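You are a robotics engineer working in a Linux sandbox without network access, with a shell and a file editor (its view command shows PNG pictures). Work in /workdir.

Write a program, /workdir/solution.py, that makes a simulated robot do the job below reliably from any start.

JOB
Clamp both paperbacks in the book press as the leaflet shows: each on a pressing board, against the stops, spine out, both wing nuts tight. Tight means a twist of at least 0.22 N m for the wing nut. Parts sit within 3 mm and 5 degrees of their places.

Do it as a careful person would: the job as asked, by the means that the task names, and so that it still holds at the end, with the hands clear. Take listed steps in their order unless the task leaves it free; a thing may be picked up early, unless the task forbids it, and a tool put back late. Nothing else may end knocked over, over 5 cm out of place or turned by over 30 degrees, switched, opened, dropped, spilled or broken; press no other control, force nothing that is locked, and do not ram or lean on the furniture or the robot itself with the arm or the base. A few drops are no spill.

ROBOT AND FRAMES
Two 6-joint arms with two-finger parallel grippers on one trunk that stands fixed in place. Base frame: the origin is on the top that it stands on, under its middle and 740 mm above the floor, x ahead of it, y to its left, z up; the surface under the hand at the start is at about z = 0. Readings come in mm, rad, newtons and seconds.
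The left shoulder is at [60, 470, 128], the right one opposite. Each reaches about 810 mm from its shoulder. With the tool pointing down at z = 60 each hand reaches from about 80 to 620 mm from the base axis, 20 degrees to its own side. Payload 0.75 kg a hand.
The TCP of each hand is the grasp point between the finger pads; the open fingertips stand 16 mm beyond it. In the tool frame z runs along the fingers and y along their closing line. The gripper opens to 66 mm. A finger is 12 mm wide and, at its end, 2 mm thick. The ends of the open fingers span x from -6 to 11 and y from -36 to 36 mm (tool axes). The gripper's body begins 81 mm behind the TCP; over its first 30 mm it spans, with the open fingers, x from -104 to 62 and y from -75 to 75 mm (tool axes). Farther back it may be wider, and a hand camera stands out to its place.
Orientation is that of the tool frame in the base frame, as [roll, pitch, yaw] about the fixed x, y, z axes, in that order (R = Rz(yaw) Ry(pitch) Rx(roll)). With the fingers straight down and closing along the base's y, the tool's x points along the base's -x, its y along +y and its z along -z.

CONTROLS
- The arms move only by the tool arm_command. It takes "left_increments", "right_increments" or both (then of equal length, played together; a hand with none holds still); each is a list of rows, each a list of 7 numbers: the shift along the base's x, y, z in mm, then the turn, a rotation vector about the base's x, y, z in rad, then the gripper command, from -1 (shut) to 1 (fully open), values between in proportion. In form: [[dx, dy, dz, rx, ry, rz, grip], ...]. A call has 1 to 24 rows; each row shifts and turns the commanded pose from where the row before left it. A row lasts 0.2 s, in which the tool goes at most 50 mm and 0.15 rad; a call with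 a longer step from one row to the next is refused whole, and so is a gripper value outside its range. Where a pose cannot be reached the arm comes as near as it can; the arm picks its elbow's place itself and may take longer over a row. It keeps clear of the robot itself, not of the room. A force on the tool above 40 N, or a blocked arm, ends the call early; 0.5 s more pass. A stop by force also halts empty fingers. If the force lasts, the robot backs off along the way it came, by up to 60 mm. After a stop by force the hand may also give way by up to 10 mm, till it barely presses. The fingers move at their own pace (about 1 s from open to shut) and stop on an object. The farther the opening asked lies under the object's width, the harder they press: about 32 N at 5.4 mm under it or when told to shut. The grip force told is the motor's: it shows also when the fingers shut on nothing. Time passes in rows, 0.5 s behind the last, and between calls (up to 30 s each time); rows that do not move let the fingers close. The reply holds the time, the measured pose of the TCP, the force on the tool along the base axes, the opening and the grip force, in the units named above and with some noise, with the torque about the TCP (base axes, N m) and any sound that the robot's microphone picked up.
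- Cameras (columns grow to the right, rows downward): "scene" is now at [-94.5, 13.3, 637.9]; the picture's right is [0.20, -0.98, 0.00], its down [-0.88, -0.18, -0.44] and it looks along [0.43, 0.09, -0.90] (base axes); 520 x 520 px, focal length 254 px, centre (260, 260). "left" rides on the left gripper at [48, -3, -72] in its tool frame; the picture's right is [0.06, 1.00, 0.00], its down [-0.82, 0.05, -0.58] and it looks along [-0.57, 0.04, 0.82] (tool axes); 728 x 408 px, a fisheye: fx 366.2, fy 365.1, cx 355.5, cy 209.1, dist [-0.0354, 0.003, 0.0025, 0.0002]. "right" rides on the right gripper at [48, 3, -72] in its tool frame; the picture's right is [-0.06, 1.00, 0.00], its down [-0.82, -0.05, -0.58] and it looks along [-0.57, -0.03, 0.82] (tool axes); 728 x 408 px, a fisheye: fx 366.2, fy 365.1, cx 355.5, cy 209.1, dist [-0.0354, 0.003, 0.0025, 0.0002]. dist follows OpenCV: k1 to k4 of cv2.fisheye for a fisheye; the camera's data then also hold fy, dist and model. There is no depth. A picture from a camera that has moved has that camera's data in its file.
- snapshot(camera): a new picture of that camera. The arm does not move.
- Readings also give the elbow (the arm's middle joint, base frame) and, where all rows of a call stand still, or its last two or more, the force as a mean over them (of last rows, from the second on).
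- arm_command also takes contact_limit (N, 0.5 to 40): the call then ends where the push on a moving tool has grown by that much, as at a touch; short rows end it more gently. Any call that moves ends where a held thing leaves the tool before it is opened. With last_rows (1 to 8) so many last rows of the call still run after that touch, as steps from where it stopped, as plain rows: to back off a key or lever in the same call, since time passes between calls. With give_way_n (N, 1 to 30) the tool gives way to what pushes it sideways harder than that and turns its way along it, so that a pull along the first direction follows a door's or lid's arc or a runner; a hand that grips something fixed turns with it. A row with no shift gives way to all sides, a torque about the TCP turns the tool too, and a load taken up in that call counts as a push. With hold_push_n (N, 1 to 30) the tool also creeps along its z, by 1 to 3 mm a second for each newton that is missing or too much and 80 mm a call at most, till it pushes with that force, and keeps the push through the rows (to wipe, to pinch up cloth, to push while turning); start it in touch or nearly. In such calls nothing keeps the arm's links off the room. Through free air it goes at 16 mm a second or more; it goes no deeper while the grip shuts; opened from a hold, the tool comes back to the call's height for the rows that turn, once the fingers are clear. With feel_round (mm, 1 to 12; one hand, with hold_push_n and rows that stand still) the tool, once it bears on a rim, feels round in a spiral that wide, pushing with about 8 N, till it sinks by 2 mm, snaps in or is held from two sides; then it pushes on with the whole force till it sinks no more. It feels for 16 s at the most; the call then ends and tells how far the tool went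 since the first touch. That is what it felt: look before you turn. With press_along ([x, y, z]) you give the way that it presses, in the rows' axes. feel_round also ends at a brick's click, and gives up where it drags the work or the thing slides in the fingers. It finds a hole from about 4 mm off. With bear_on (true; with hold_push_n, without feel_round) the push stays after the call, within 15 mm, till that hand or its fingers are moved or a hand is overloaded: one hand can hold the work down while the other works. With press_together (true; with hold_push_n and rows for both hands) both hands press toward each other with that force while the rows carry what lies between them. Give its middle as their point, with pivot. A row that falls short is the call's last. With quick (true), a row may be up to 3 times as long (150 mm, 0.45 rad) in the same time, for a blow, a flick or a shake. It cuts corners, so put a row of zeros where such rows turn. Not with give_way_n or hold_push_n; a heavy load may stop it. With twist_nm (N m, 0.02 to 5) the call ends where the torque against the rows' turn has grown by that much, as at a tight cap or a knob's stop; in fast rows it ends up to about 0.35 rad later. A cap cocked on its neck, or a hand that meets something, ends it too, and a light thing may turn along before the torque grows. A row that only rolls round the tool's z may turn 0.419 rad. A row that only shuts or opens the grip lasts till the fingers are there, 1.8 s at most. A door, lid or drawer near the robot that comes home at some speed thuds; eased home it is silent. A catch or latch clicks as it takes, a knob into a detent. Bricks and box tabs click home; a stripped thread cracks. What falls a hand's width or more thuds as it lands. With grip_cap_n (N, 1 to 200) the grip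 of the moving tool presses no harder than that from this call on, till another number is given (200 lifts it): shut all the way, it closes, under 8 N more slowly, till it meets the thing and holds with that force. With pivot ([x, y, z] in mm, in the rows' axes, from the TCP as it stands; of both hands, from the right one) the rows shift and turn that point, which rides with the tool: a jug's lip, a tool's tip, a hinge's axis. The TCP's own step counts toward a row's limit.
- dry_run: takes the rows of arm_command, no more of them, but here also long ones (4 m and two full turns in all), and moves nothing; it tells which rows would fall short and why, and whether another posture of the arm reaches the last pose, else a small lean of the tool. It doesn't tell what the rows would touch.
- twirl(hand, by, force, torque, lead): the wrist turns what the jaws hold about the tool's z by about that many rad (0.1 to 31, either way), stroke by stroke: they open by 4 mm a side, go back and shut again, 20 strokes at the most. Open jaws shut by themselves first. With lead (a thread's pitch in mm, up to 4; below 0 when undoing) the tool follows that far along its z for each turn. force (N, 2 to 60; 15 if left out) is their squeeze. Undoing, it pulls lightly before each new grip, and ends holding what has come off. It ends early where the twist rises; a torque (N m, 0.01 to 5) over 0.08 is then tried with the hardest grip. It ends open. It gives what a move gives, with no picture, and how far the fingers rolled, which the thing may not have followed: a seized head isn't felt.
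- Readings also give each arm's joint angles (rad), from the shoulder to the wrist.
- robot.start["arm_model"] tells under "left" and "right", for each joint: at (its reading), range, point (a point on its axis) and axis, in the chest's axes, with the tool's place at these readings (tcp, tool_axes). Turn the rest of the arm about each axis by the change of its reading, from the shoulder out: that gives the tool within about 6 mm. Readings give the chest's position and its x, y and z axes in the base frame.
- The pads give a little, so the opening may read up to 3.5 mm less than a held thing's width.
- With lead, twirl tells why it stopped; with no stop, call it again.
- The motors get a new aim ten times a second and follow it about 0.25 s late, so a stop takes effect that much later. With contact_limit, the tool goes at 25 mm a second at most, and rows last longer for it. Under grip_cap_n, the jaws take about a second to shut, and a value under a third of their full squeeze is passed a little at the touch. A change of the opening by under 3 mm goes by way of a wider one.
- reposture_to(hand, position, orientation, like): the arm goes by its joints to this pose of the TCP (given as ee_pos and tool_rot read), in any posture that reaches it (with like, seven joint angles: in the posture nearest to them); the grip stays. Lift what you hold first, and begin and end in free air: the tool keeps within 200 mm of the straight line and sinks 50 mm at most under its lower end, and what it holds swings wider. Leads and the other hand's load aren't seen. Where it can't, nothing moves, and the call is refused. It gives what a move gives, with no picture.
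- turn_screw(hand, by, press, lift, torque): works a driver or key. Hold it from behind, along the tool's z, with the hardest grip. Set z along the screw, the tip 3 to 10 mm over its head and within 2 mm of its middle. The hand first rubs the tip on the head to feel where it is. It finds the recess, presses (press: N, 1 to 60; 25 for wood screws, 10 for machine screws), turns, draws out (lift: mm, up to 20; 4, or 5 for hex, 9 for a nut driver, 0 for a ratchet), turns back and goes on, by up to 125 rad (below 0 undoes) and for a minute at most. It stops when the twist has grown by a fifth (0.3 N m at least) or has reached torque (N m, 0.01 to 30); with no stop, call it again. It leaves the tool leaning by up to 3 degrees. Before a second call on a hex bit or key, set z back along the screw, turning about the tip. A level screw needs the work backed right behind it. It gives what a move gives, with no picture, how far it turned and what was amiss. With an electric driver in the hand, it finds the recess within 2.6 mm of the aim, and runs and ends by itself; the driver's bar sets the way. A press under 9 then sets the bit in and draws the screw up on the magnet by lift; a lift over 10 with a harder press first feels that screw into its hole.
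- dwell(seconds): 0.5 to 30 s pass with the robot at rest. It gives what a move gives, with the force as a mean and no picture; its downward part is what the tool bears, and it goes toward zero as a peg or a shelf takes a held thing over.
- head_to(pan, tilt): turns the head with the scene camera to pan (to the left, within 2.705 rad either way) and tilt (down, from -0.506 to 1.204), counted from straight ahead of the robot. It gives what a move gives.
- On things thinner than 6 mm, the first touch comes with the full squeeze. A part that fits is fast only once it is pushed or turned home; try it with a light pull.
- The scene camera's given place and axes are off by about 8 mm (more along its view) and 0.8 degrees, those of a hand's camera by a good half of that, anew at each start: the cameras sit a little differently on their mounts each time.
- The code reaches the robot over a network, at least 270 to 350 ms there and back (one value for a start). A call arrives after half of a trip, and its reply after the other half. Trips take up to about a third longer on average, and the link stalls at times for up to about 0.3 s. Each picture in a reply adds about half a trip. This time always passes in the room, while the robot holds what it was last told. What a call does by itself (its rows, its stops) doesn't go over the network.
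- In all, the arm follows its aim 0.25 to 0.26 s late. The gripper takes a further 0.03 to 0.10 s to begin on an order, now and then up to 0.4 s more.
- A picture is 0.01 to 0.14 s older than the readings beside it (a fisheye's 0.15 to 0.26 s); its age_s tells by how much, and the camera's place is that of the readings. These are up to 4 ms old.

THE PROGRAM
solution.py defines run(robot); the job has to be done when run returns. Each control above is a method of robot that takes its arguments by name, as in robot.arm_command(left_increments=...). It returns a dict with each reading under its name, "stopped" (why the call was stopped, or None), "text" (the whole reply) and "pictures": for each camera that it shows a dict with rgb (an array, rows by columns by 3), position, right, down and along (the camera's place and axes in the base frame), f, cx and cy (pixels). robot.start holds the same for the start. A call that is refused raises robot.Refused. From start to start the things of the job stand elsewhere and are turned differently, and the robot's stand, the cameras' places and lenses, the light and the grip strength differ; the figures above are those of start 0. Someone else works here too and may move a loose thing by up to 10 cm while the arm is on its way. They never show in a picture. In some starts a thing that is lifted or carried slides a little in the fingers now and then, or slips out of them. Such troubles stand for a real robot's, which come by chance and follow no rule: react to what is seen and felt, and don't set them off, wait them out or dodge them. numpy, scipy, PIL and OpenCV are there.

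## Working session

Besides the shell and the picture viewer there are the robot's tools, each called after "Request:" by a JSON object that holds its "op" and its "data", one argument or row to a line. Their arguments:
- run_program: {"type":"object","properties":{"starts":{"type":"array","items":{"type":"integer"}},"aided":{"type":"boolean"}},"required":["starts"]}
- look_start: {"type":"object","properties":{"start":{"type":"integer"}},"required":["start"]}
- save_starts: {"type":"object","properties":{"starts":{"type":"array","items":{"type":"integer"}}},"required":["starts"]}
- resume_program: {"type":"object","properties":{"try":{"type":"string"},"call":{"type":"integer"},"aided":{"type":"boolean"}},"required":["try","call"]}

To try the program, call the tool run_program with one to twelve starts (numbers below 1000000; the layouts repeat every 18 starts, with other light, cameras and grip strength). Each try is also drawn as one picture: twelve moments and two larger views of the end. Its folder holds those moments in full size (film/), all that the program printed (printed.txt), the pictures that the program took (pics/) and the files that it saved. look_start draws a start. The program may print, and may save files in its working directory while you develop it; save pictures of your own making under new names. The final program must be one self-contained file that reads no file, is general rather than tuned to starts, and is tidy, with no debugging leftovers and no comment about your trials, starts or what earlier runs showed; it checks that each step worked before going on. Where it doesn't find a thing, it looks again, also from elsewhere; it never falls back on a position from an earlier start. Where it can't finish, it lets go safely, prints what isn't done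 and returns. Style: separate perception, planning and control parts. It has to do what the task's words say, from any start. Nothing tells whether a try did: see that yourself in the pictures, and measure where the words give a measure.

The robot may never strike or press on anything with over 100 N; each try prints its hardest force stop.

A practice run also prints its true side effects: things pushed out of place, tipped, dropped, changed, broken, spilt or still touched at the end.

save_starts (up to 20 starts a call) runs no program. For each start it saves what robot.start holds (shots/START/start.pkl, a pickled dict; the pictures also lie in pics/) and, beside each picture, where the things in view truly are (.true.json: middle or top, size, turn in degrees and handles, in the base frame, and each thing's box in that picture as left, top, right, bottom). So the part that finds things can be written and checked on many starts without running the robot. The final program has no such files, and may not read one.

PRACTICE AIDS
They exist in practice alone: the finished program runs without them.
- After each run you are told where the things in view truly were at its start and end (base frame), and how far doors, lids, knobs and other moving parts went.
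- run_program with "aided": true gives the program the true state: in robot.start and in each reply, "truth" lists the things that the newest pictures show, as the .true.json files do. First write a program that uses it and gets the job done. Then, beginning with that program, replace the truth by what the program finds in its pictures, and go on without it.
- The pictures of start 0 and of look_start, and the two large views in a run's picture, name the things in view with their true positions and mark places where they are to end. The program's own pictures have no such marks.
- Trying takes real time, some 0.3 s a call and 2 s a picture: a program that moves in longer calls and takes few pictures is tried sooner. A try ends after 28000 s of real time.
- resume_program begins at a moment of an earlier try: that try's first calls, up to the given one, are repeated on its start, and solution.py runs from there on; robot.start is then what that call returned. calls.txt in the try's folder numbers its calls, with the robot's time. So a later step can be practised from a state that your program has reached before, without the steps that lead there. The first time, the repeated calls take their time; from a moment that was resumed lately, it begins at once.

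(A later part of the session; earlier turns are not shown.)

```bash
cd /workdir && cat src/b2_things.py src/c_vision.py
```

```text
Grasp = collections.namedtuple("Grasp", "pose width opening cost")
STANDING = turn(-np.pi / 2 * X)


class Thing:
    """Something on the table, with the poses that it may rest in and the ways to grasp it."""

    def __init__(self, name, shape, rests=(), grasps=()):
        self.name, self.shape, self.rests, self.grasps = name, shape, rests, grasps


def grasps_at(point, closing, along, leans, depth, width, spare, cost=0.0, sides=(1, -1)):
    """Grasps that meet a point at a depth behind the fingertips and lean about the closing line."""
    return [Grasp(pointing(point, side * closing, along) @ turn(lean * DEG * Y) @ shift(-2.3 * (depth < 10.5), 0, depth - FINGERTIP),
                  width, min(width + spare, 66), cost + abs(lean) / 20)
            for side in sides for lean in leans]


def make_board():
    grasps = [grasp for end, (depth, cost) in itertools.product((-1, 1), ((10, 0.0), (5.9, 4.0)))
              for grasp in grasps_at((end * 91, 0, 4.5), -end * Y, -Z, [0], depth, 40, 16, cost, sides=[1])]
    return Thing("pressing board", eared_shape("board", BOARD_THICK), [shift(0, 0, 0)], grasps)


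def make_platen():
    return Thing("platen", platen_shape(), [shift(0, 0, 0)], grasps_at((0, 0, 36), Y, -Z, range(-30, 31, 10), 16, 20, 30))


def make_book(colour):
    grasps = grasps_at((0, -BOOK_WIDTH / 2, 0), Z, Y, range(-45, 46, 15), 23, BOOK_THICK[colour], 26)
    return Thing(f"{colour} paperback", book_shape(colour), [shift(0, 0, BOOK_WIDTH / 2) @ STANDING], grasps)


def make_nut():
    """It is held by the tips of its wings or by its hub."""
    grasps = grasps_at((0, 0, 18), X, -Z, [0], 11, NUT_SPAN, 17)
    grasps += grasps_at((0, 0, 18), X, -Z, (-30, -15, 15, 30), 9, NUT_SPAN, 17, 1.0)
    grasps += grasps_at((0, 0, 18), X, -Z, (-117, -90, -80, 80, 90, 117), 2.5, NUT_SPAN, 14, 3.0)
    grasps += grasps_at((0, 0, 8), Y, -Z, (-30, -15, 0, 15, 30), 4, 16, 18, 2.0)
    return Thing("wing nut", nut_shape(), [shift(0, 0, 0), shift(0, 0, 12.5) @ turn(117 * DEG * X)], grasps)


# ============================================================================
# Perception: matching shapes with pictures
# ============================================================================

# A colour runs from pale to deep in log(red / green) and log(blue / green), against the table's,
# within a width; then come the middle and the width of its log(brightness).
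COLOURS = {
    "blue": ((-0.20, 0.28), (-0.60, 0.55), 0.08, -0.7, 1.6),
    "green": ((-0.28, -0.27), (-0.42, -0.45), 0.13, -0.7, 1.6),
    "pink": ((0.24, 0.07), (0.42, 0.12), 0.075, -0.5, 1.6),
    "board": ((0.21, -0.34), (0.30, -0.50), 0.08, -0.1, 0.6),
    "wood": ((0.22, -0.19), (0.28, -0.26), 0.07, -0.9, 0.7),
    "brass": ((0.22, -0.9), (0.50, -1.9), 0.2, -0.9, 1.8),
    "finger": ((0.0, 0.0), (0.0, 0.1), 0.3, -2.2, 0.9),
    "table": ((0.01, -0.01), (-0.02, 0.04), 0.06, -0.1, 0.38),
}


def log_colours(rgb):
    red, green, blue = np.moveaxis(np.log(cv2.GaussianBlur(np.float32(rgb), (0, 0), 0.6) + 4), 2, 0)
    return np.dstack([red - green, blue - green, green])


def table_colour(rgb):
    """The commonest bright and nearly grey colour."""
    colours = log_colours(rgb)[::3, ::3].reshape(-1, 3)
    colours = colours[np.abs(colours[:, :2]).max(1) < 0.25]
    return np.median(colours[colours[:, 2] >= np.percentile(colours[:, 2], 75)], axis=0)


class Picture:
    """A camera picture with its lens."""

    def __init__(self, data, white):
        self.data, self.image = data, np.float32(data["rgb"])
        self.colours = log_colours(data["rgb"]) - white
        self.focal = np.array([data["f"], data.get("fy", data["f"])])
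        self.centre = np.array([data["cx"], data["cy"]])
        rows, columns = np.indices(self.image.shape[:2])
        self.clear = np.float32(np.hypot(columns - self.centre[0], rows - self.centre[1]) < 375)
        self.clear[:4] = self.clear[-4:] = self.clear[:, :4] = self.clear[:, -4:] = 0
        self.memory = {}

    @property
    def given_pose(self):
        u, _, vt = np.linalg.svd(np.column_stack([self.data[axis] for axis in ("right", "down", "along")]))
        return from_axes(*(u @ vt).T, self.data["position"])

    def stretch(self, angle):
        return np.polyval([*self.data["dist"][::-1], 1], angle ** 2)

    def project(self, points):
        if "dist" in self.data:
            off = np.hypot(points[..., 0], points[..., 1]) + 1e-9
            angle = np.minimum(np.arctan2(off, points[..., 2]), 1.7)
            scale = angle * self.stretch(angle) / off
        else:
            scale = 1 / np.maximum(points[..., 2], 1)
        return points[..., :2] * scale[..., None] * self.focal + self.centre

    def ray(self, pixel):
        plane = (pixel - self.centre) / self.focal
        off = np.linalg.norm(plane)
        angle = np.arctan(off)
        for _ in range(8 if "dist" in self.data else 0):
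            angle = off / self.stretch(angle)
        return np.append(np.sin(angle) * unit(plane), np.cos(angle))

    @staticmethod
    def sample(image, pixels):
        layout = pixels.shape[:-1] + image.shape[2:]
        if not pixels.size:
            return np.zeros(layout)
        return cv2.remap(image, np.float32(pixels).reshape(len(pixels), -1, 2), None, cv2.INTER_LINEAR).reshape(layout)

    def cover(self, points):
        """Leaves out what lies behind the convex body with these corners."""
        pairs = np.array(list(itertools.combinations(points, 2)))
        between = np.linspace(pairs[:, 0], pairs[:, 1], 5).reshape(-1, 3)
        outline = cv2.convexHull(np.int32(np.round(self.project(between))))
        cv2.fillConvexPoly(self.clear, outline, 0)
        cv2.polylines(self.clear, [outline], True, 0, 9)

    def tint(self, colour):
        """How well each pixel has this colour, from 0 to 1."""
        if colour not in self.memory:
            pale, deep, width, brightness, latitude = COLOURS[colour]
            off, run = self.colours[..., :2] - pale, np.subtract(deep, pale)
            off -= np.clip(off @ run / (run @ run), 0, 1)[..., None] * run
            distance = (off ** 2).sum(2) / width ** 2 + ((self.colours[..., 2] - brightness) / latitude) ** 2
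            self.memory[colour] = np.float32(1 / (1 + (distance / 1.6) ** 3))
        return self.memory[colour]

    def slopes(self, colour, blur):
        """The colour's gradient at a scale, 1 on a clean border, and whether the pixel counts."""
        if (colour, blur) not in self.memory:
            weight, smooth = (cv2.GaussianBlur(layer, (0, 0), blur) for layer in (self.clear, self.tint(colour) * self.clear))
            down, across = np.gradient(smooth / np.maximum(weight, 0.02))
            layers = np.dstack([2.5 * blur * across, 2.5 * blur * down, np.ones_like(down)])
            self.memory[colour, blur] = np.float32(layers * self.clear[..., None])
        return self.memory[colour, blur]


def screened(points, eye, boxes, slack):
    """Which points lie behind one of the boxes, as seen from the eye."""
    way = eye - points
    way = np.where(np.abs(way) < 1e-9, 1e-9, way)[:, None]
    a, b = (boxes[:, 0] + slack - points[:, None]) / way, (boxes[:, 1] - slack - points[:, None]) / way
    enter, leave = np.minimum(a, b).max(2), np.maximum(a, b).min(2)
    return ((enter < leave) & (leave > 0) & (enter < 1)).any(1)


class Sighting:
    """The edges that a shape shows at a pose in the camera's frame, and how they move with it."""

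    def __init__(self, picture, shape, pose, screens=(), outline_only=False):
        self.picture, self.shape, self.pose = picture, shape, pose
        eye, edges = inverse(pose)[:3, 3], shape.edges
        view = unit(eye - edges[:, :3])
        one, other = (edges[:, 6:9] * view).sum(1), (edges[:, 9:12] * view).sum(1)
        outline = one * other < 0
        keep = np.where(edges[:, 12] > 0, outline, np.maximum(one, other) > 0.05)
        outline &= edges[:, 13] > 0
        keep &= outline | (not outline_only)
        keep[keep] = ~screened(edges[keep, :3], eye, shape.boxes, 0.4)
        for screen, place in screens:
            there = inverse(place)
            keep[keep] = ~screened(carry(there @ pose, edges[keep, :3]), there[:3, 3], screen.boxes, 0.2)
        edges, self.outline = edges[keep], outline[keep]
        nudges = [shift(0, 0, 0)] + [from_twist(step) for step in np.diag([1e-2] * 3 + [1e-4] * 3)]
        self.pixels, *moved = picture.project(np.array([carry(pose @ nudge, edges[:, :3]) for nudge in nudges]))
        self.motion = np.stack(moved - self.pixels, axis=2) / ([1e-2] * 3 + [1e-4] * 3)
        self.along = unit((self.motion[..., :3] * edges[:, None, 3:6]).sum(2))
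        outward = (self.motion[..., :3] * (edges[:, None, 6:9] + edges[:, None, 9:12])).sum(2)
        self.normals = self.along[:, ::-1] * (1, -1)
        self.normals *= np.where((self.normals * outward).sum(1) < 0, -1, 1)[:, None]
        self.rates = (self.motion * self.normals[..., None]).sum(1)
        self.clear = picture.sample(picture.clear, self.pixels) > 0.9

    def span(self, root):
        """By how many pixels the edges move under twists with this root of their covariance."""
        return np.sqrt(((self.rates @ root) ** 2).sum(1).mean())

    def contrast(self, twists, blur):
        """For each twist, the evidence that the colour ends at the outline."""
        chosen = np.flatnonzero(self.outline)[::self.outline.sum() // 110 + 1]
        moves = (np.float32(twists) @ np.float32(self.motion[chosen].reshape(-1, 6).T)).reshape(len(twists), -1, 2)
        slopes = self.picture.sample(self.picture.slopes(self.shape.colour, blur), moves + np.float32(self.pixels[chosen]))
        weights = np.column_stack([-self.normals[chosen], np.full(len(chosen), -0.1)])
        return slopes.reshape(len(twists), -1) @ np.float32(weights.ravel()) / max(len(chosen), 1)

    def steepness(self, places):
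        """How fast the picture changes across each edge sample, at places half a pixel apart."""
        lines = self.pixels[:, None] + np.r_[places[0] - 0.5, places, places[-1] + 0.5][:, None] * self.normals[:, None]
        profile = sum(self.picture.sample(self.picture.image, lines + side * self.along[:, None]) for side in (-1.5, 0, 1.5)) / 3
        return np.linalg.norm(profile[:, 2:] - profile[:, :-2], axis=2), self.picture.sample(self.picture.clear, lines[:, 1:-1]) > 0.9

    def offsets(self, reach):
        """For each edge sample, how far off the likeliest edge lies in the picture, and its strength."""
        places = np.arange(-2 * reach - 0.5, 2 * reach + 0.6, 0.5)
        steep, clear = self.steepness(places)
        before, here, after, places = steep[:, :-2], steep[:, 1:-1], steep[:, 2:], places[1:-1]
        peaks = (here >= before) & (here > after) & clear[:, 1:-1]
        merit = peaks * here / (here + 25) * np.exp(-0.5 * (places / reach) ** 2)
        best = np.arange(len(merit)), merit.argmax(1)
        bend = np.minimum(before[best] - 2 * here[best] + after[best], -1e-6)
        offsets = places[best[1]] + 0.5 * np.clip(0.5 * (before[best] - after[best]) / bend, -1, 1)
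        return offsets, np.clip((here[best] - 3) / 12, 0, 1) * (merit[best] > 0) * self.clear


def anneal(merit, span, count):
    """The best of random draws from a unit normal that close in till they move the picture by about a pixel."""
    generator, best, scale = np.random.default_rng(0), np.zeros((1, 6)), 1.0
    while True:
        draws = np.vstack([best, best[generator.integers(len(best), size=count)] + scale * generator.normal(size=(count, 6))])
        merits = merit(draws, span * scale) - 0.003 * (draws ** 2).sum(1)
        best = draws[np.argsort(-merits)[:max(4, count // 100)]]
        if span * scale < 2.5:
            return merits.max(), best[0]
        scale /= 2


def search(picture, shape, pose, covariance, screens=(), count=2400):
    """The pose within the covariance whose outline follows the shape's colour best."""
    sighting, root = Sighting(picture, shape, pose, screens, True), np.linalg.cholesky(covariance)
    if len(sighting.pixels) < 6:
        return -1.0, pose
    size = np.abs(np.linalg.det(np.cov(sighting.pixels.T))) ** 0.25

    def merit(draws, span):
        return sighting.contrast(draws @ root.T, 2 ** int(np.log2(np.clip(min(span, size) / 2.5, 1, 16))))

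    best, draw = anneal(merit, sighting.span(root), count)
    return best, pose @ from_twist(root @ draw)


def align(picture, shape, pose, covariance, screens=()):
    """The pose a few pixels off at which the most edges of any colour lie under the shape's."""
    sighting, root = Sighting(picture, shape, pose, screens), np.linalg.cholesky(covariance)
    if sighting.clear.sum() < 6:
        return pose
    root = root * min(1, 6 / sighting.span(root))
    steep, clear = sighting.steepness(np.arange(-20, 20.1, 0.5))
    edges = np.float32(np.where(clear, steep / (steep + 10), 0.3)[sighting.clear])
    rates = np.float32(sighting.rates[sighting.clear] @ root)

    def merit(draws, span):
        columns = np.clip(np.float32(2 * draws) @ rates.T + 40.5, 0, 80).astype(int)
        return cv2.blur(edges, (2 * int(span / 2) + 1, 1))[np.arange(len(edges)), columns].mean(1)

    return pose @ from_twist(root @ anneal(merit, sighting.span(root), 1200)[1])


class Fit:
    """A shape's pose refined on the picture's edges, with what the picture says about it."""

    def __init__(self, picture, shape, pose, expected, covariance, screens=(), reaches=(4, 3, 2, 2, 1.5, 1.5, 1.2)):
        stiffness = np.linalg.inv(covariance)
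        for reach in reaches:
            sighting = Sighting(picture, shape, pose, screens)
            offsets, strength = sighting.offsets(reach)
            pull, step = stiffness @ to_twist(inverse(pose) @ expected), np.zeros(6)
            strength = strength * 2.5 * min(1, 80 / max(strength.sum(), 1))
            for _ in range(4):
                misses = offsets - sighting.rates @ step
                weights = strength / (1 + (2 * misses / reach) ** 2) ** 2
                self.information = sighting.rates.T @ (sighting.rates * weights[:, None])
                step = np.linalg.solve(self.information + stiffness, sighting.rates.T @ (weights * offsets) + pull)
            pose = pose @ from_twist(step)
        self.pose, self.gradient = pose, sighting.rates.T @ (weights * (offsets - sighting.rates @ step))
        self.surprise = to_twist(inverse(pose) @ expected) @ stiffness @ to_twist(inverse(pose) @ expected)
        self.count = int(sighting.clear.sum())
        self.share = ((np.abs(misses) < 1) & (strength > 0.2 * strength.max(initial=1e-6))).sum() / max(self.count, 1)
        self.contrast = 0.0
        border = sighting.outline & sighting.clear
        if shape.colour and border.any():
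            inside, outside = (picture.sample(picture.tint(shape.colour), sighting.pixels[border] + side * sighting.normals[border])
                               for side in (-1.8, 1.8))
            self.contrast = float((inside - outside).mean())
        self.merit, self.support = self.share * self.contrast * min(self.count, 90), self.count * (self.share - 0.5)
        self.good = self.count >= 20 and self.share > 0.55 and self.contrast > (0.04 if self.support > 25 else 0.12)


def match(picture, shape, expected, covariance, screens=()):
    """Finds a shape about its expected pose in the camera's frame."""
    _, pose = search(picture, shape, expected, covariance, screens)
    _, pose = search(picture, shape, pose, covariance / 16, screens, 800)
    starts = [pose, align(picture, shape, pose, covariance, screens), align(picture, shape, expected, covariance, screens)]
    fits = [Fit(picture, shape, start, expected, covariance, screens) for start in starts]
    return max(fits, key=lambda fit: (fit.good, fit.support - fit.surprise))


def blobs(picture, camera, shape, height, most):
    """Places at a height over the table where the picture has much of a shape's colour."""
    size = np.sort(np.ptp(shape.bounds, axis=0))[1] * picture.focal[0] / (camera[2, 3] * 1.3)
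    density = cv2.GaussianBlur(picture.tint(shape.colour) * picture.clear, (0, 0), max(1.5, size / 3))
    window = np.ones((2 * int(size / 2) + 5,) * 2)
    peaks = np.argwhere((density == cv2.dilate(density, window)) & (density > 0.06))
    places = []
    for row, column in peaks[np.argsort(-density[tuple(peaks.T)])]:
        ray = camera[:3, :3] @ picture.ray(np.array([column, row]))
        place = camera[:3, 3] + ray * (height - camera[2, 3]) / min(ray[2], -1e-3)
        if 40 < place[0] < 760 and abs(place[1]) < 680:
            places.append(place)
    return places[:most]


def discover(picture, camera, shape, rests, screens=(), most=8):
    """Fits of a shape that lies anywhere in view in one of these resting poses, the best first."""
    middle, trials = shape.bounds.mean(0), []
    size = np.linalg.norm(np.ptp(shape.bounds, axis=0))
    for rest in rests:
        centre = carry(rest, middle)
        doubt = spread((size / 10, size / 10, 4), (1, 1, 7), inverse(rest) @ shift(centre))
        for place, yaw in itertools.product(blobs(picture, camera, shape, centre[2], most), np.arange(0, 360, 20) * DEG):
            pose = inverse(camera) @ shift(place) @ turn(yaw * Z) @ shift(-centre) @ rest
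            trials.append((*search(picture, shape, pose, doubt, screens, 250), doubt))
    fits, tried = [], []
    for _, pose, doubt in sorted(trials, key=lambda trial: -trial[0]):
        gaps = [separation(pose, other) for other in tried]
        if len(tried) < 12 and all(distance > size / 8 or angle > 0.5 for distance, angle in gaps):
            tried.append(pose)
            fits.append(match(picture, shape, pose, doubt / 2, screens))
    return sorted(fits, key=lambda fit: -fit.merit)


def title_first(picture, pose):
    """A book's pose in the camera's frame, turned over if the title on its spine isn't at the -x end."""
    spine = np.array([[(end * x, -BOOK_WIDTH / 2, z) for x in range(8, 53, 2) for z in (-2, 0, 2)] for end in (-1, 1)])
    busy = picture.sample(np.float32(picture.colours[..., 2]), picture.project(carry(pose, spine))).std(1)
    return pose if busy[0] > busy[1] else pose @ turn(np.pi * Y)


def rack_under(green, pink):
    """The pose of the parts holder if the books at these poses stand in it, else None."""
    across = (pink - green)[:3, 3]
    normals = [np.sign(book[:3, 2] @ across) * book[:3, 2] for book in (green, pink)]
    if abs(np.linalg.norm(across) - 55) > 12 or max(angle_between(normal, across) for normal in normals) > 0.35:
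        return None
    frame = flat(*(green + pink)[:2, 3] / 2, 0, np.arctan2(*np.sum(normals, axis=0)[1::-1]))
    return frame @ shift(*-np.mean(list(RACK_SLOTS.values()), axis=0), 0)


def find_leaflet(picture, camera):
    """The pose of a sheet with three rows of three dark drawings, or None."""
    brightness = np.float32(picture.colours[..., 2])
    darkness = cv2.morphologyEx(brightness, cv2.MORPH_BLACKHAT, np.ones((25, 25)))
    ink = cv2.GaussianBlur(np.clip(darkness / 0.4, 0, 1), (0, 0), 1.5)
    places = np.array(list(itertools.product(range(300, 800, 8), range(-500, 500, 8), [0])))
    marks = np.vstack([leaflet_marks(0, 0), leaflet_marks(-52, -22), leaflet_marks(52, -22)])
    best, found = 0.62, None
    for yaw in np.arange(-150, -29, 5) * DEG:
        points = carry(inverse(camera), places[:, None] + carry(turn(yaw * Z), marks))
        seen = picture.sample(ink, picture.project(points))
        merit = seen[:, :9].mean(1) - seen[:, 9:].mean(1)
        if merit.max() > best:
            best, found = merit.max(), flat(*places[merit.argmax()], yaw)
    return found
```

```bash
cd /workdir && cat src/e_world.py src/e2_eyes.py src/d_kin.py src/g_route.py
```

```text
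# ============================================================================
# Perception: one estimate of the things and of the arms' and cameras' errors
# ============================================================================

class World:
    """A Kalman filter over poses. Each error is a twist in the frame of its own pose.

    A hand's true pose is that of its joint readings plus constant offsets, moved by
    a slack that changes as the arm moves. The pose of a thing that a hand or the press
    carries is kept in the carrier's frame.
    """

    SLACK = spread(0.9, 0.22)
    PICTURE = spread(0.15, 0.12)

    def __init__(self, drives):
        self.drives, self.values, self.slots, self.covariance = drives, {}, {}, np.zeros((0, 0))
        self.carrier, self.last = {}, {}
        self.put("scene", np.eye(4), spread((8, 8, 14), 0.9))
        for hand, drive in drives.items():
            self.put((hand, "offsets"), np.zeros(6), np.diag(np.array([0.8, 1.0, 1.2, 2.2, 2.0, 3.0]) * DEG) ** 2)
            self.put((hand, "slack"), np.eye(4), self.SLACK)
            self.put((hand, "mount"), MOUNTS[hand], spread(4.5, 0.5))
            self.last[hand] = drive.arm.tool(drive.joints)

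    @property
    def things(self):
        return [key for key in self.values if isinstance(key, Thing)]

    def put(self, key, value, covariance):
        """Sets a value afresh, with no ties to the others."""
        if key not in self.slots:
            self.slots[key] = slice(len(self.covariance), len(self.covariance) + 6)
            self.covariance = np.pad(self.covariance, (0, 6))
        slot = self.slots[key]
        self.covariance[slot] = self.covariance[:, slot] = 0
        self.values[key], self.covariance[slot, slot] = value, covariance

    def doubt(self, key, covariance):
        self.covariance[self.slots[key], self.slots[key]] += covariance

    def upright(self, thing, mm, degrees):
        """A covariance along and about the base's axes at a thing's middle, in the thing's frame."""
        pose = self.pose(thing)
        return spread(mm, degrees, inverse(pose) @ shift(carry(pose, thing.shape.bounds.mean(0))))

    def catch_up(self):
        """Lets the slack of each hand fade and renew with the way that it has gone."""
        for hand, drive in self.drives.items():
            now, key = drive.arm.tool(drive.joints), (hand, "slack")
            distance, angle = separation(now, self.last[hand])
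            kept = np.exp(-distance / 120 - angle / 0.6)
            self.values[key], self.last[hand] = from_twist(kept * to_twist(self.values[key])), now
            self.covariance[self.slots[key]] *= kept
            self.covariance[:, self.slots[key]] *= kept
            self.doubt(key, (1 - kept ** 2) * self.SLACK + (distance > 0) * spread(0.25, 0.05))

    def tool(self, hand):
        self.catch_up()
        drive = self.drives[hand]
        return drive.arm.tool(drive.joints + self.values[hand, "offsets"]) @ self.values[hand, "slack"]

    def joints_for(self, hand, poses):
        """The joint readings at which the tool truly has these poses, and the reach left over."""
        joints, spare = self.drives[hand].arm.solve(np.asarray(poses) @ inverse(self.values[hand, "slack"]))
        return joints - self.values[hand, "offsets"], spare

    def pose(self, thing):
        """Where a thing, or the tool of a named hand, is in the base frame."""
        if thing in HANDS:
            return self.tool(thing)
        return self.pose(self.carrier[thing]) @ self.values[thing] if thing in self.carrier else self.values[thing]

    def held(self, hand):
        return next((thing for thing, carrier in self.carrier.items() if carrier == hand), None)

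    def holder(self, thing):
        return self.carrier[thing] if self.carrier.get(thing) in HANDS else None

    def place(self, thing, pose, mm, degrees, carrier=None):
        """Takes a thing to be at a pose in the base frame, or in that of its carrier."""
        self.carrier.pop(thing, None)
        if carrier:
            self.carrier[thing] = carrier
        self.put(thing, pose, np.zeros((6, 6)))
        self.doubt(thing, self.upright(thing, mm, degrees))

    def forget(self, thing):
        self.carrier.pop(thing, None)
        self.values.pop(thing, None)

    def effect(self, key, pose):
        """How the errors move a pose whose own error has this key, as base-frame twists."""
        rates = np.zeros((6, len(self.covariance)))
        rates[:, self.slots[key]] = adjoint(pose)
        return rates

    def effects(self, thing):
        """How all errors move a thing or a named hand's tool."""
        if thing in HANDS:
            drive, rates = self.drives[thing], self.effect((thing, "slack"), self.tool(thing))
            rates[:, self.slots[thing, "offsets"]] = drive.arm.screws(drive.joints + self.values[thing, "offsets"])
            return rates
        return self.effect(thing, self.pose(thing)) + (self.effects(self.carrier[thing]) if thing in self.carrier else 0)

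    def camera(self, name, picture):
        if name == "scene":
            return picture.given_pose @ self.values[name]
        return self.tool(name) @ self.values[name, "mount"]

    def relation(self, name, picture, thing):
        """A thing's pose in a camera's frame, and how the errors move it in its own frame."""
        camera, pose = self.camera(name, picture), self.pose(thing)
        rates = self.effect(name, camera) if name == "scene" else self.effect((name, "mount"), camera) + self.effects(name)
        return inverse(camera) @ pose, adjoint(inverse(pose)) @ (self.effects(thing) - rates)

    def weigh(self, fit, relation):
        """The fit's pull on the errors, its gain, and how unlikely it is."""
        expected, rates = relation
        prior = rates @ self.covariance @ rates.T + self.PICTURE
        gain = np.linalg.inv(np.eye(6) + fit.information @ prior)
        pull = gain @ (fit.information @ to_twist(inverse(expected) @ fit.pose) + fit.gradient)
        return pull, gain @ fit.information, pull @ prior @ pull

    def absorb(self, fit, name, picture, thing):
        """Takes in the fit of a thing, or of a named hand's fingers."""
        total = np.zeros(len(self.covariance))
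        for _ in range(3):
            expected, rates = self.relation(name, picture, thing)
            pull, gain, _ = self.weigh(fit, (expected, rates))
            step = self.covariance @ rates.T @ (pull + gain @ rates @ total) - total
            total += step
            for key, value in self.values.items():
                part = step[self.slots[key]]
                self.values[key] = value + part if value.ndim == 1 else value @ from_twist(part)
        shared = self.covariance @ rates.T
        self.covariance -= shared @ gain @ shared.T
        self.covariance = (self.covariance + self.covariance.T) / 2


class Eyes:
    """Takes pictures and keeps the world's estimate up with them."""

    def __init__(self, link, world):
        self.link, self.world, self.pixels = link, world, {}
        pictures = link.readings["pictures"]
        self.white = {name: table_colour(data["rgb"]) for name, data in pictures.items()}

    def picture(self, name, mask=True):
        picture = Picture(self.link.call("snapshot", camera=name)["pictures"][name], self.white[name])
        picture.name = name
        if mask and name in HANDS:
            for side in (-1, 1):
                corners = on_finger(FINGER, self.world.drives[name].gap, side)
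                picture.cover(carry(inverse(self.world.values[name, "mount"]), corners))
        return picture

    def screens(self, picture, but=()):
        """What may hide a thing from the camera, with poses in the camera's frame."""
        world = self.world
        solids = [(thing.shape, world.pose(thing)) for thing in world.things if thing not in but]
        solids += [(hand_shape(round(drive.gap)), world.tool(hand)) for hand, drive in world.drives.items() if hand != picture.name]
        camera = inverse(world.camera(picture.name, picture))
        return [(shape, camera @ pose) for shape, pose in solids]

    def check_fingers(self, hand):
        """Finds where the camera sits on a hand from the outline of the open fingers."""
        picture = self.picture(hand, mask=False)
        expected, rates = self.world.relation(hand, picture, hand)
        doubt = 2 * rates @ self.world.covariance @ rates.T + spread(0.3, 0.2)
        fit = match(picture, fingers_shape(self.world.drives[hand].gap), expected, doubt)
        if fit.share > 0.7:
            self.world.absorb(fit, hand, picture, hand)
        return fit.share > 0.7

    def taken(self, thing, pose, sight=0 * Z):
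        """Whether another thing of the same kind is at this pose, or a loose one on this line of sight through it."""
        middle = thing.shape.bounds.mean(0)
        for other in self.world.things:
            if other is not thing and other.name == thing.name:
                off = carry(pose - self.world.pose(other), middle)
                off -= (other not in self.world.carrier) * (off @ sight) * sight
                if np.linalg.norm(off) < 25 or clearance(thing.shape, pose, other.shape, self.world.pose(other)) < -2:
                    return True
        return False

    def see(self, picture, thing, roving=True):
        """Looks for a thing about where it should be; if roving, also where it may have got to."""
        world, screens = self.world, self.screens(picture, [thing])
        expected, rates = relation = world.relation(picture.name, picture, thing)
        doubt = 2 * rates @ world.covariance @ rates.T + spread(0.5, 0.4)
        if world.holder(thing):
            leeway = spread((4, 1, 4), (2, 10, 2), inverse(world.values[thing]))
        elif thing in world.carrier:
            leeway = world.upright(thing, (6, 6, 4), (3, 3, 4))
        else:
            leeway = world.upright(thing, (40, 40, 4), (2.5, 2.5, 15))
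        fit = match(picture, thing.shape, expected, doubt, screens)
        if roving and (fit.share < 0.75 or not fit.good):
            wider = match(picture, thing.shape, expected, doubt + leeway, screens)
            if wider.good and wider.support > max(fit.support + 12, 10):
                fit = wider
        if not fit.good or self.taken(thing, world.camera(picture.name, picture) @ fit.pose):
            return None
        if world.weigh(fit, relation)[2] > 25:
            if not roving or fit.support < 10:
                return None
            world.doubt(thing, leeway)
        world.absorb(fit, picture.name, picture, thing)
        return fit

    def look(self, name, *things, besides=()):
        """Takes a picture and tells whether the things are all seen in it; others are used if they show."""
        picture = self.picture(name)
        seen = [self.see(picture, thing) for thing in things]
        for thing in besides:
            self.see(picture, thing, roving=False)
        return all(seen)

    def find(self, picture, things, floors=(10.0,)):
        """Searches the whole picture for things of one kind that aren't known, resting at about these heights."""
        world, missing = self.world, [thing for thing in things if thing not in self.world.values]
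        if not missing:
            return
        camera, shape, screens = world.camera(picture.name, picture), things[0].shape, self.screens(picture)
        rests = [shift(floor * Z) @ rest for floor in floors for rest in things[0].rests]
        solids = [(other.shape, world.pose(other)) for other in world.things if other.rests]
        for fit in discover(picture, camera, shape, rests, screens):
            middle = carry(fit.pose, shape.bounds.mean(0))
            plain = fit.good and fit.share >= 0.7 and fit.count >= 40
            if not missing or not plain or self.taken(missing[0], camera @ fit.pose, camera[:3, :3] @ unit(middle)):
                continue
            if all(clearance(shape, camera @ fit.pose, *solid) > -7 for solid in solids):
                thing, pose = missing.pop(0), title_first(picture, fit.pose) if shape.colour in BOOK_THICK else fit.pose
                world.place(thing, camera @ pose, (40, 40, 11), (3, 3, 10))
                world.absorb(Fit(picture, shape, pose, pose, spread(8, 4), screens), picture.name, picture, thing)
                self.pixels[thing] = picture.focal[0] * np.ptp(shape.bounds[:, 0]) / np.linalg.norm(middle)

    def vague(self, thing):
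        """Whether a loose thing was too small, where it was found, to tell how it lies."""
        return thing in self.world.values and thing not in self.world.carrier and self.pixels[thing] < 32

    def bare_table(self, picture):
        """A test of where this scene picture shows nothing but the table, with room round it."""
        bare = cv2.medianBlur(np.uint8(picture.tint("table") > 0.3), 3)
        bare, camera = np.float32(cv2.erode(bare, np.ones((15, 15)))), inverse(self.world.camera("scene", picture))
        return lambda points: picture.sample(bare, picture.project(carry(camera, points))) > 0.5


class Kinematics:
    """Closed-form model of one arm, taken from the robot's own description of it.

    Its joint angles are the readings with their signs made alike for both arms.
    """

    def __init__(self, model, chest):
        self.used = [i for i, axis in enumerate(model["axis"]) if any(axis)]
        frame, axes, points = shift(chest), [], []
        for i in self.used:
            axis, point = unit(model["axis"][i]), np.array(model["point"][i])
            axes.append(frame[:3, :3] @ axis)
            points.append(carry(frame, point))
            frame = frame @ turn(-model["at"][i] * axis, point)
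        tool = frame @ from_axes(*model["tool_axes"], model["tcp"])
        self.signs = np.sign(np.sum(axes, axis=1))
        self.limits = np.sort(np.array(model["range"])[self.used] * self.signs[:, None])
        self.shoulder = points[1]
        self.upper = (points[2] - points[1]) * (1, 0, 1)
        self.fore = np.linalg.norm(points[4] - points[2])
        self.hand = np.linalg.norm(tool[:3, 3] - points[4])
        self.flange = np.round(tool[:3, :3])
        self.span = np.linalg.norm(self.upper) + self.fore

    def frames(self, joints):
        """Poses of the six links, each with its origin on its joint, and of the tool."""
        frame, result = shift(self.shoulder), []
        offsets = (0 * Z, 0 * Z, self.upper, 0 * Z, self.fore * Z, 0 * Z)
        for angle, axis, offset in zip(joints, (Z, Y, Y, Z, Y, Z), offsets):
            frame = frame @ shift(offset) @ turn(angle * axis)
            result.append(frame)
        return result + [frame @ from_axes(*self.flange.T, self.hand * Z)]

    def tool(self, joints):
        return self.frames(joints)[-1]

    def screws(self, joints):
        """Base-frame twists of the tool for a unit turn of each joint, as columns."""
        return np.column_stack([adjoint(frame)[:, column] for frame, column in zip(self.frames(joints), (5, 4, 4, 5, 4, 5))])

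    def solve(self, poses):
        """Elbow-up joint angles for one pose or many, and the reach that is left over."""
        poses = np.asarray(poses)
        arm = poses[..., :3, 3] - self.hand * poses[..., :3, 2] - self.shoulder
        radius, length = np.hypot(arm[..., 0], arm[..., 1]), np.linalg.norm(arm, axis=-1)
        upper, crook = np.linalg.norm(self.upper), np.arctan2(self.upper[0], self.upper[2])
        bend = np.arccos(np.clip((length ** 2 - upper ** 2 - self.fore ** 2) / (2 * upper * self.fore), -1, 1))
        rise = np.arctan2(radius, arm[..., 2]) - np.arctan2(self.fore * np.sin(bend), upper + self.fore * np.cos(bend))
        heading = np.arctan2(arm[..., 1], arm[..., 0])
        forearm = Rotation.from_euler("ZY", np.stack([heading, rise + bend], -1)).as_matrix()
        wrist = np.swapaxes(forearm, -1, -2) @ poses[..., :3, :3] @ self.flange.T
        joints = np.stack([heading, rise - crook, bend + crook,
                           np.arctan2(wrist[..., 1, 2], wrist[..., 0, 2]),
                           np.arccos(np.clip(wrist[..., 2, 2], -1, 1)),
                           np.arctan2(wrist[..., 2, 1], -wrist[..., 2, 0])], -1)
        return joints, self.span - length

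    def room(self, joints):
        """The least distance of any joint from its end stops."""
        return np.minimum(joints - self.limits[:, 0], self.limits[:, 1] - joints).min(-1)


# ============================================================================
# Planning: room to move
# ============================================================================

def box_distance(points, boxes):
    """The least distance of the points from the boxes; below 0 if one is inside."""
    out = np.abs(points[:, None] - boxes.mean(1)) - np.ptp(boxes, axis=1) / 2
    return (np.linalg.norm(np.maximum(out, 0), axis=2) + np.minimum(out.max(2), 0)).min()


def clearance(shape, pose, other, other_pose, enough=40.0):
    """The distance between two solids, up to what is enough."""
    least, relative = enough, inverse(other_pose) @ pose
    for one, two, seen in ((shape, other, relative), (other, shape, inverse(relative))):
        points = carry(seen, one.hull)
        points = points[((points > two.bounds[0] - enough) & (points < two.bounds[1] + enough)).all(1)]
        if len(points):
            least = min(least, box_distance(points, two.boxes))
    return least


class Router:
    """Finds free ways for an arm among the things, the robot's body and the other arm."""

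    SPARE_REACH, SPARE_ANGLE = 24.0, 0.1

    def __init__(self, world):
        self.world, self.body = world, body_shape([drive.arm.shoulder for drive in world.drives.values()])
        self.forearm = forearm_shape(world.drives["left"].arm.fore)

    def limbs(self, hand, joints, gap, load=None):
        """The solids of an arm at these readings; load is a shape with its pose in the tool frame."""
        frames = self.world.drives[hand].arm.frames(joints + self.world.values[hand, "offsets"])
        tool = frames[-1] @ self.world.values[hand, "slack"]
        solids = [(hand_shape(round(gap)), tool), (self.forearm, frames[2])]
        return solids + ([(load[0], tool @ load[1])] if load else [])

    def load(self, hand):
        thing = self.world.held(hand)
        return (thing.shape, self.world.values[thing]) if thing else None

    def obstacles(self, but=(), beside=None):
        """The solids in the room; with a hand named, also the arm that works beside it."""
        world = self.world
        solids = [(thing.shape, world.pose(thing)) for thing in world.things if thing not in but and not world.holder(thing)]
        for hand, drive in world.drives.items():
            if beside not in (hand, None):
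                solids += self.limbs(hand, drive.joints, drive.gap, self.load(hand))
        return solids + [(self.body, np.eye(4))]

    @staticmethod
    def room(solids, obstacles, floor=0.0):
        heights = [carry(pose, shape.hull)[:, 2].min() - floor for shape, pose in solids]
        return min(heights + [clearance(*solid, *obstacle) for solid in solids for obstacle in obstacles])

    def allows(self, hand, joints, spare):
        within = self.world.drives[hand].arm.room(joints) > self.SPARE_ANGLE
        return (spare > self.SPARE_REACH) & within & (joints[..., 4] > 0.25) & (np.abs(joints[..., 3]) < 2.2)

    def line(self, hand, start, goal):
        """Joint readings along the straight way between two tool poses."""
        distance, angle = separation(start, goal)
        count = int(max(distance / 6, angle / 0.04)) + 2
        return self.world.joints_for(hand, [blend(start, goal, share) for share in np.linspace(0, 1, count)])[0]

    def drawn_in(self, hand, pose):
        """A tool pose moved towards the shoulder as far as the arm's reach asks."""
        inward = unit((self.world.drives[hand].arm.shoulder - carry(pose, -200 * Z)) * (1, 1, 0))
        poses = np.array([shift(drawn * inward) @ pose for drawn in range(0, 200, 4)])
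        return poses[np.argmax(self.world.joints_for(hand, poses)[1] > self.SPARE_REACH)]

    def way_out(self, hand, pose, height, aside):
        """The way from a tool pose up to a height and then aside towards the arm's shoulder, as legs."""
        top = self.drawn_in(hand, shift(max(height - pose[2, 3], 0) * Z) @ pose)
        outward = np.sign(self.world.drives[hand].arm.shoulder[1]) * Y
        return [self.line(hand, pose, top), self.line(hand, top, self.drawn_in(hand, shift(aside * outward) @ top))]

    def ways(self, hand, goal):
        """Ways to a tool pose as legs of joint readings: direct, over ever greater heights, and round by the shoulder."""
        arm = self.world.drives[hand].arm
        for aside, height, detour in itertools.product((0, 130), (0, 200, 260, 320, 380), (False, True)):
            out, back = (self.way_out(hand, pose, height, aside) for pose in (self.world.tool(hand), goal))
            corners = [out[-1][-1], back[-1][-1]]
            if detour:
                middle = np.mean(corners, axis=0)
                corners.insert(1, np.array([middle[0], -0.45, 1.75, 0, 1.75, middle[5]]))
            across = [np.linspace(a, b, int(np.abs(a - b).max() / 0.03) + 2) for a, b in zip(corners, corners[1:])]
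            legs = out + across + [leg[::-1] for leg in back[::-1]]
            legs = [leg for leg in legs if np.ptp(leg, axis=0).max() > 1e-4] or legs[-1:]
            if all(np.abs(np.diff(leg, axis=0)).max() < 0.3 and arm.room(leg).min() > 0 for leg in legs):
                yield legs

    def route(self, hand, goal):
        """The first way to a tool pose that keeps the widest margin; None if all are too tight."""
        drive, obstacles, load = self.world.drives[hand], self.obstacles(beside=hand), self.load(hand)

        @functools.cache
        def room_and_place(joints):
            joints = np.array(joints)
            return self.room(self.limbs(hand, joints, drive.gap, load), obstacles, 25.0), drive.arm.tool(joints)[:3, 3]

        ends = [room_and_place(tuple(joints)) for joints in (drive.joints, self.world.joints_for(hand, goal)[0])]

        def free(joints, margin):
            room, place = room_and_place(tuple(joints))
            return room >= min([margin] + [near - 3 + margin / 160 * np.linalg.norm(place - end) for near, end in ends])

        ways = list(self.ways(hand, goal))
        for margin, legs in itertools.product((25, 15, 8), ways):
            if all(free(joints, margin) for joints in np.vstack(legs)[::3]):
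                return legs
        return None
```

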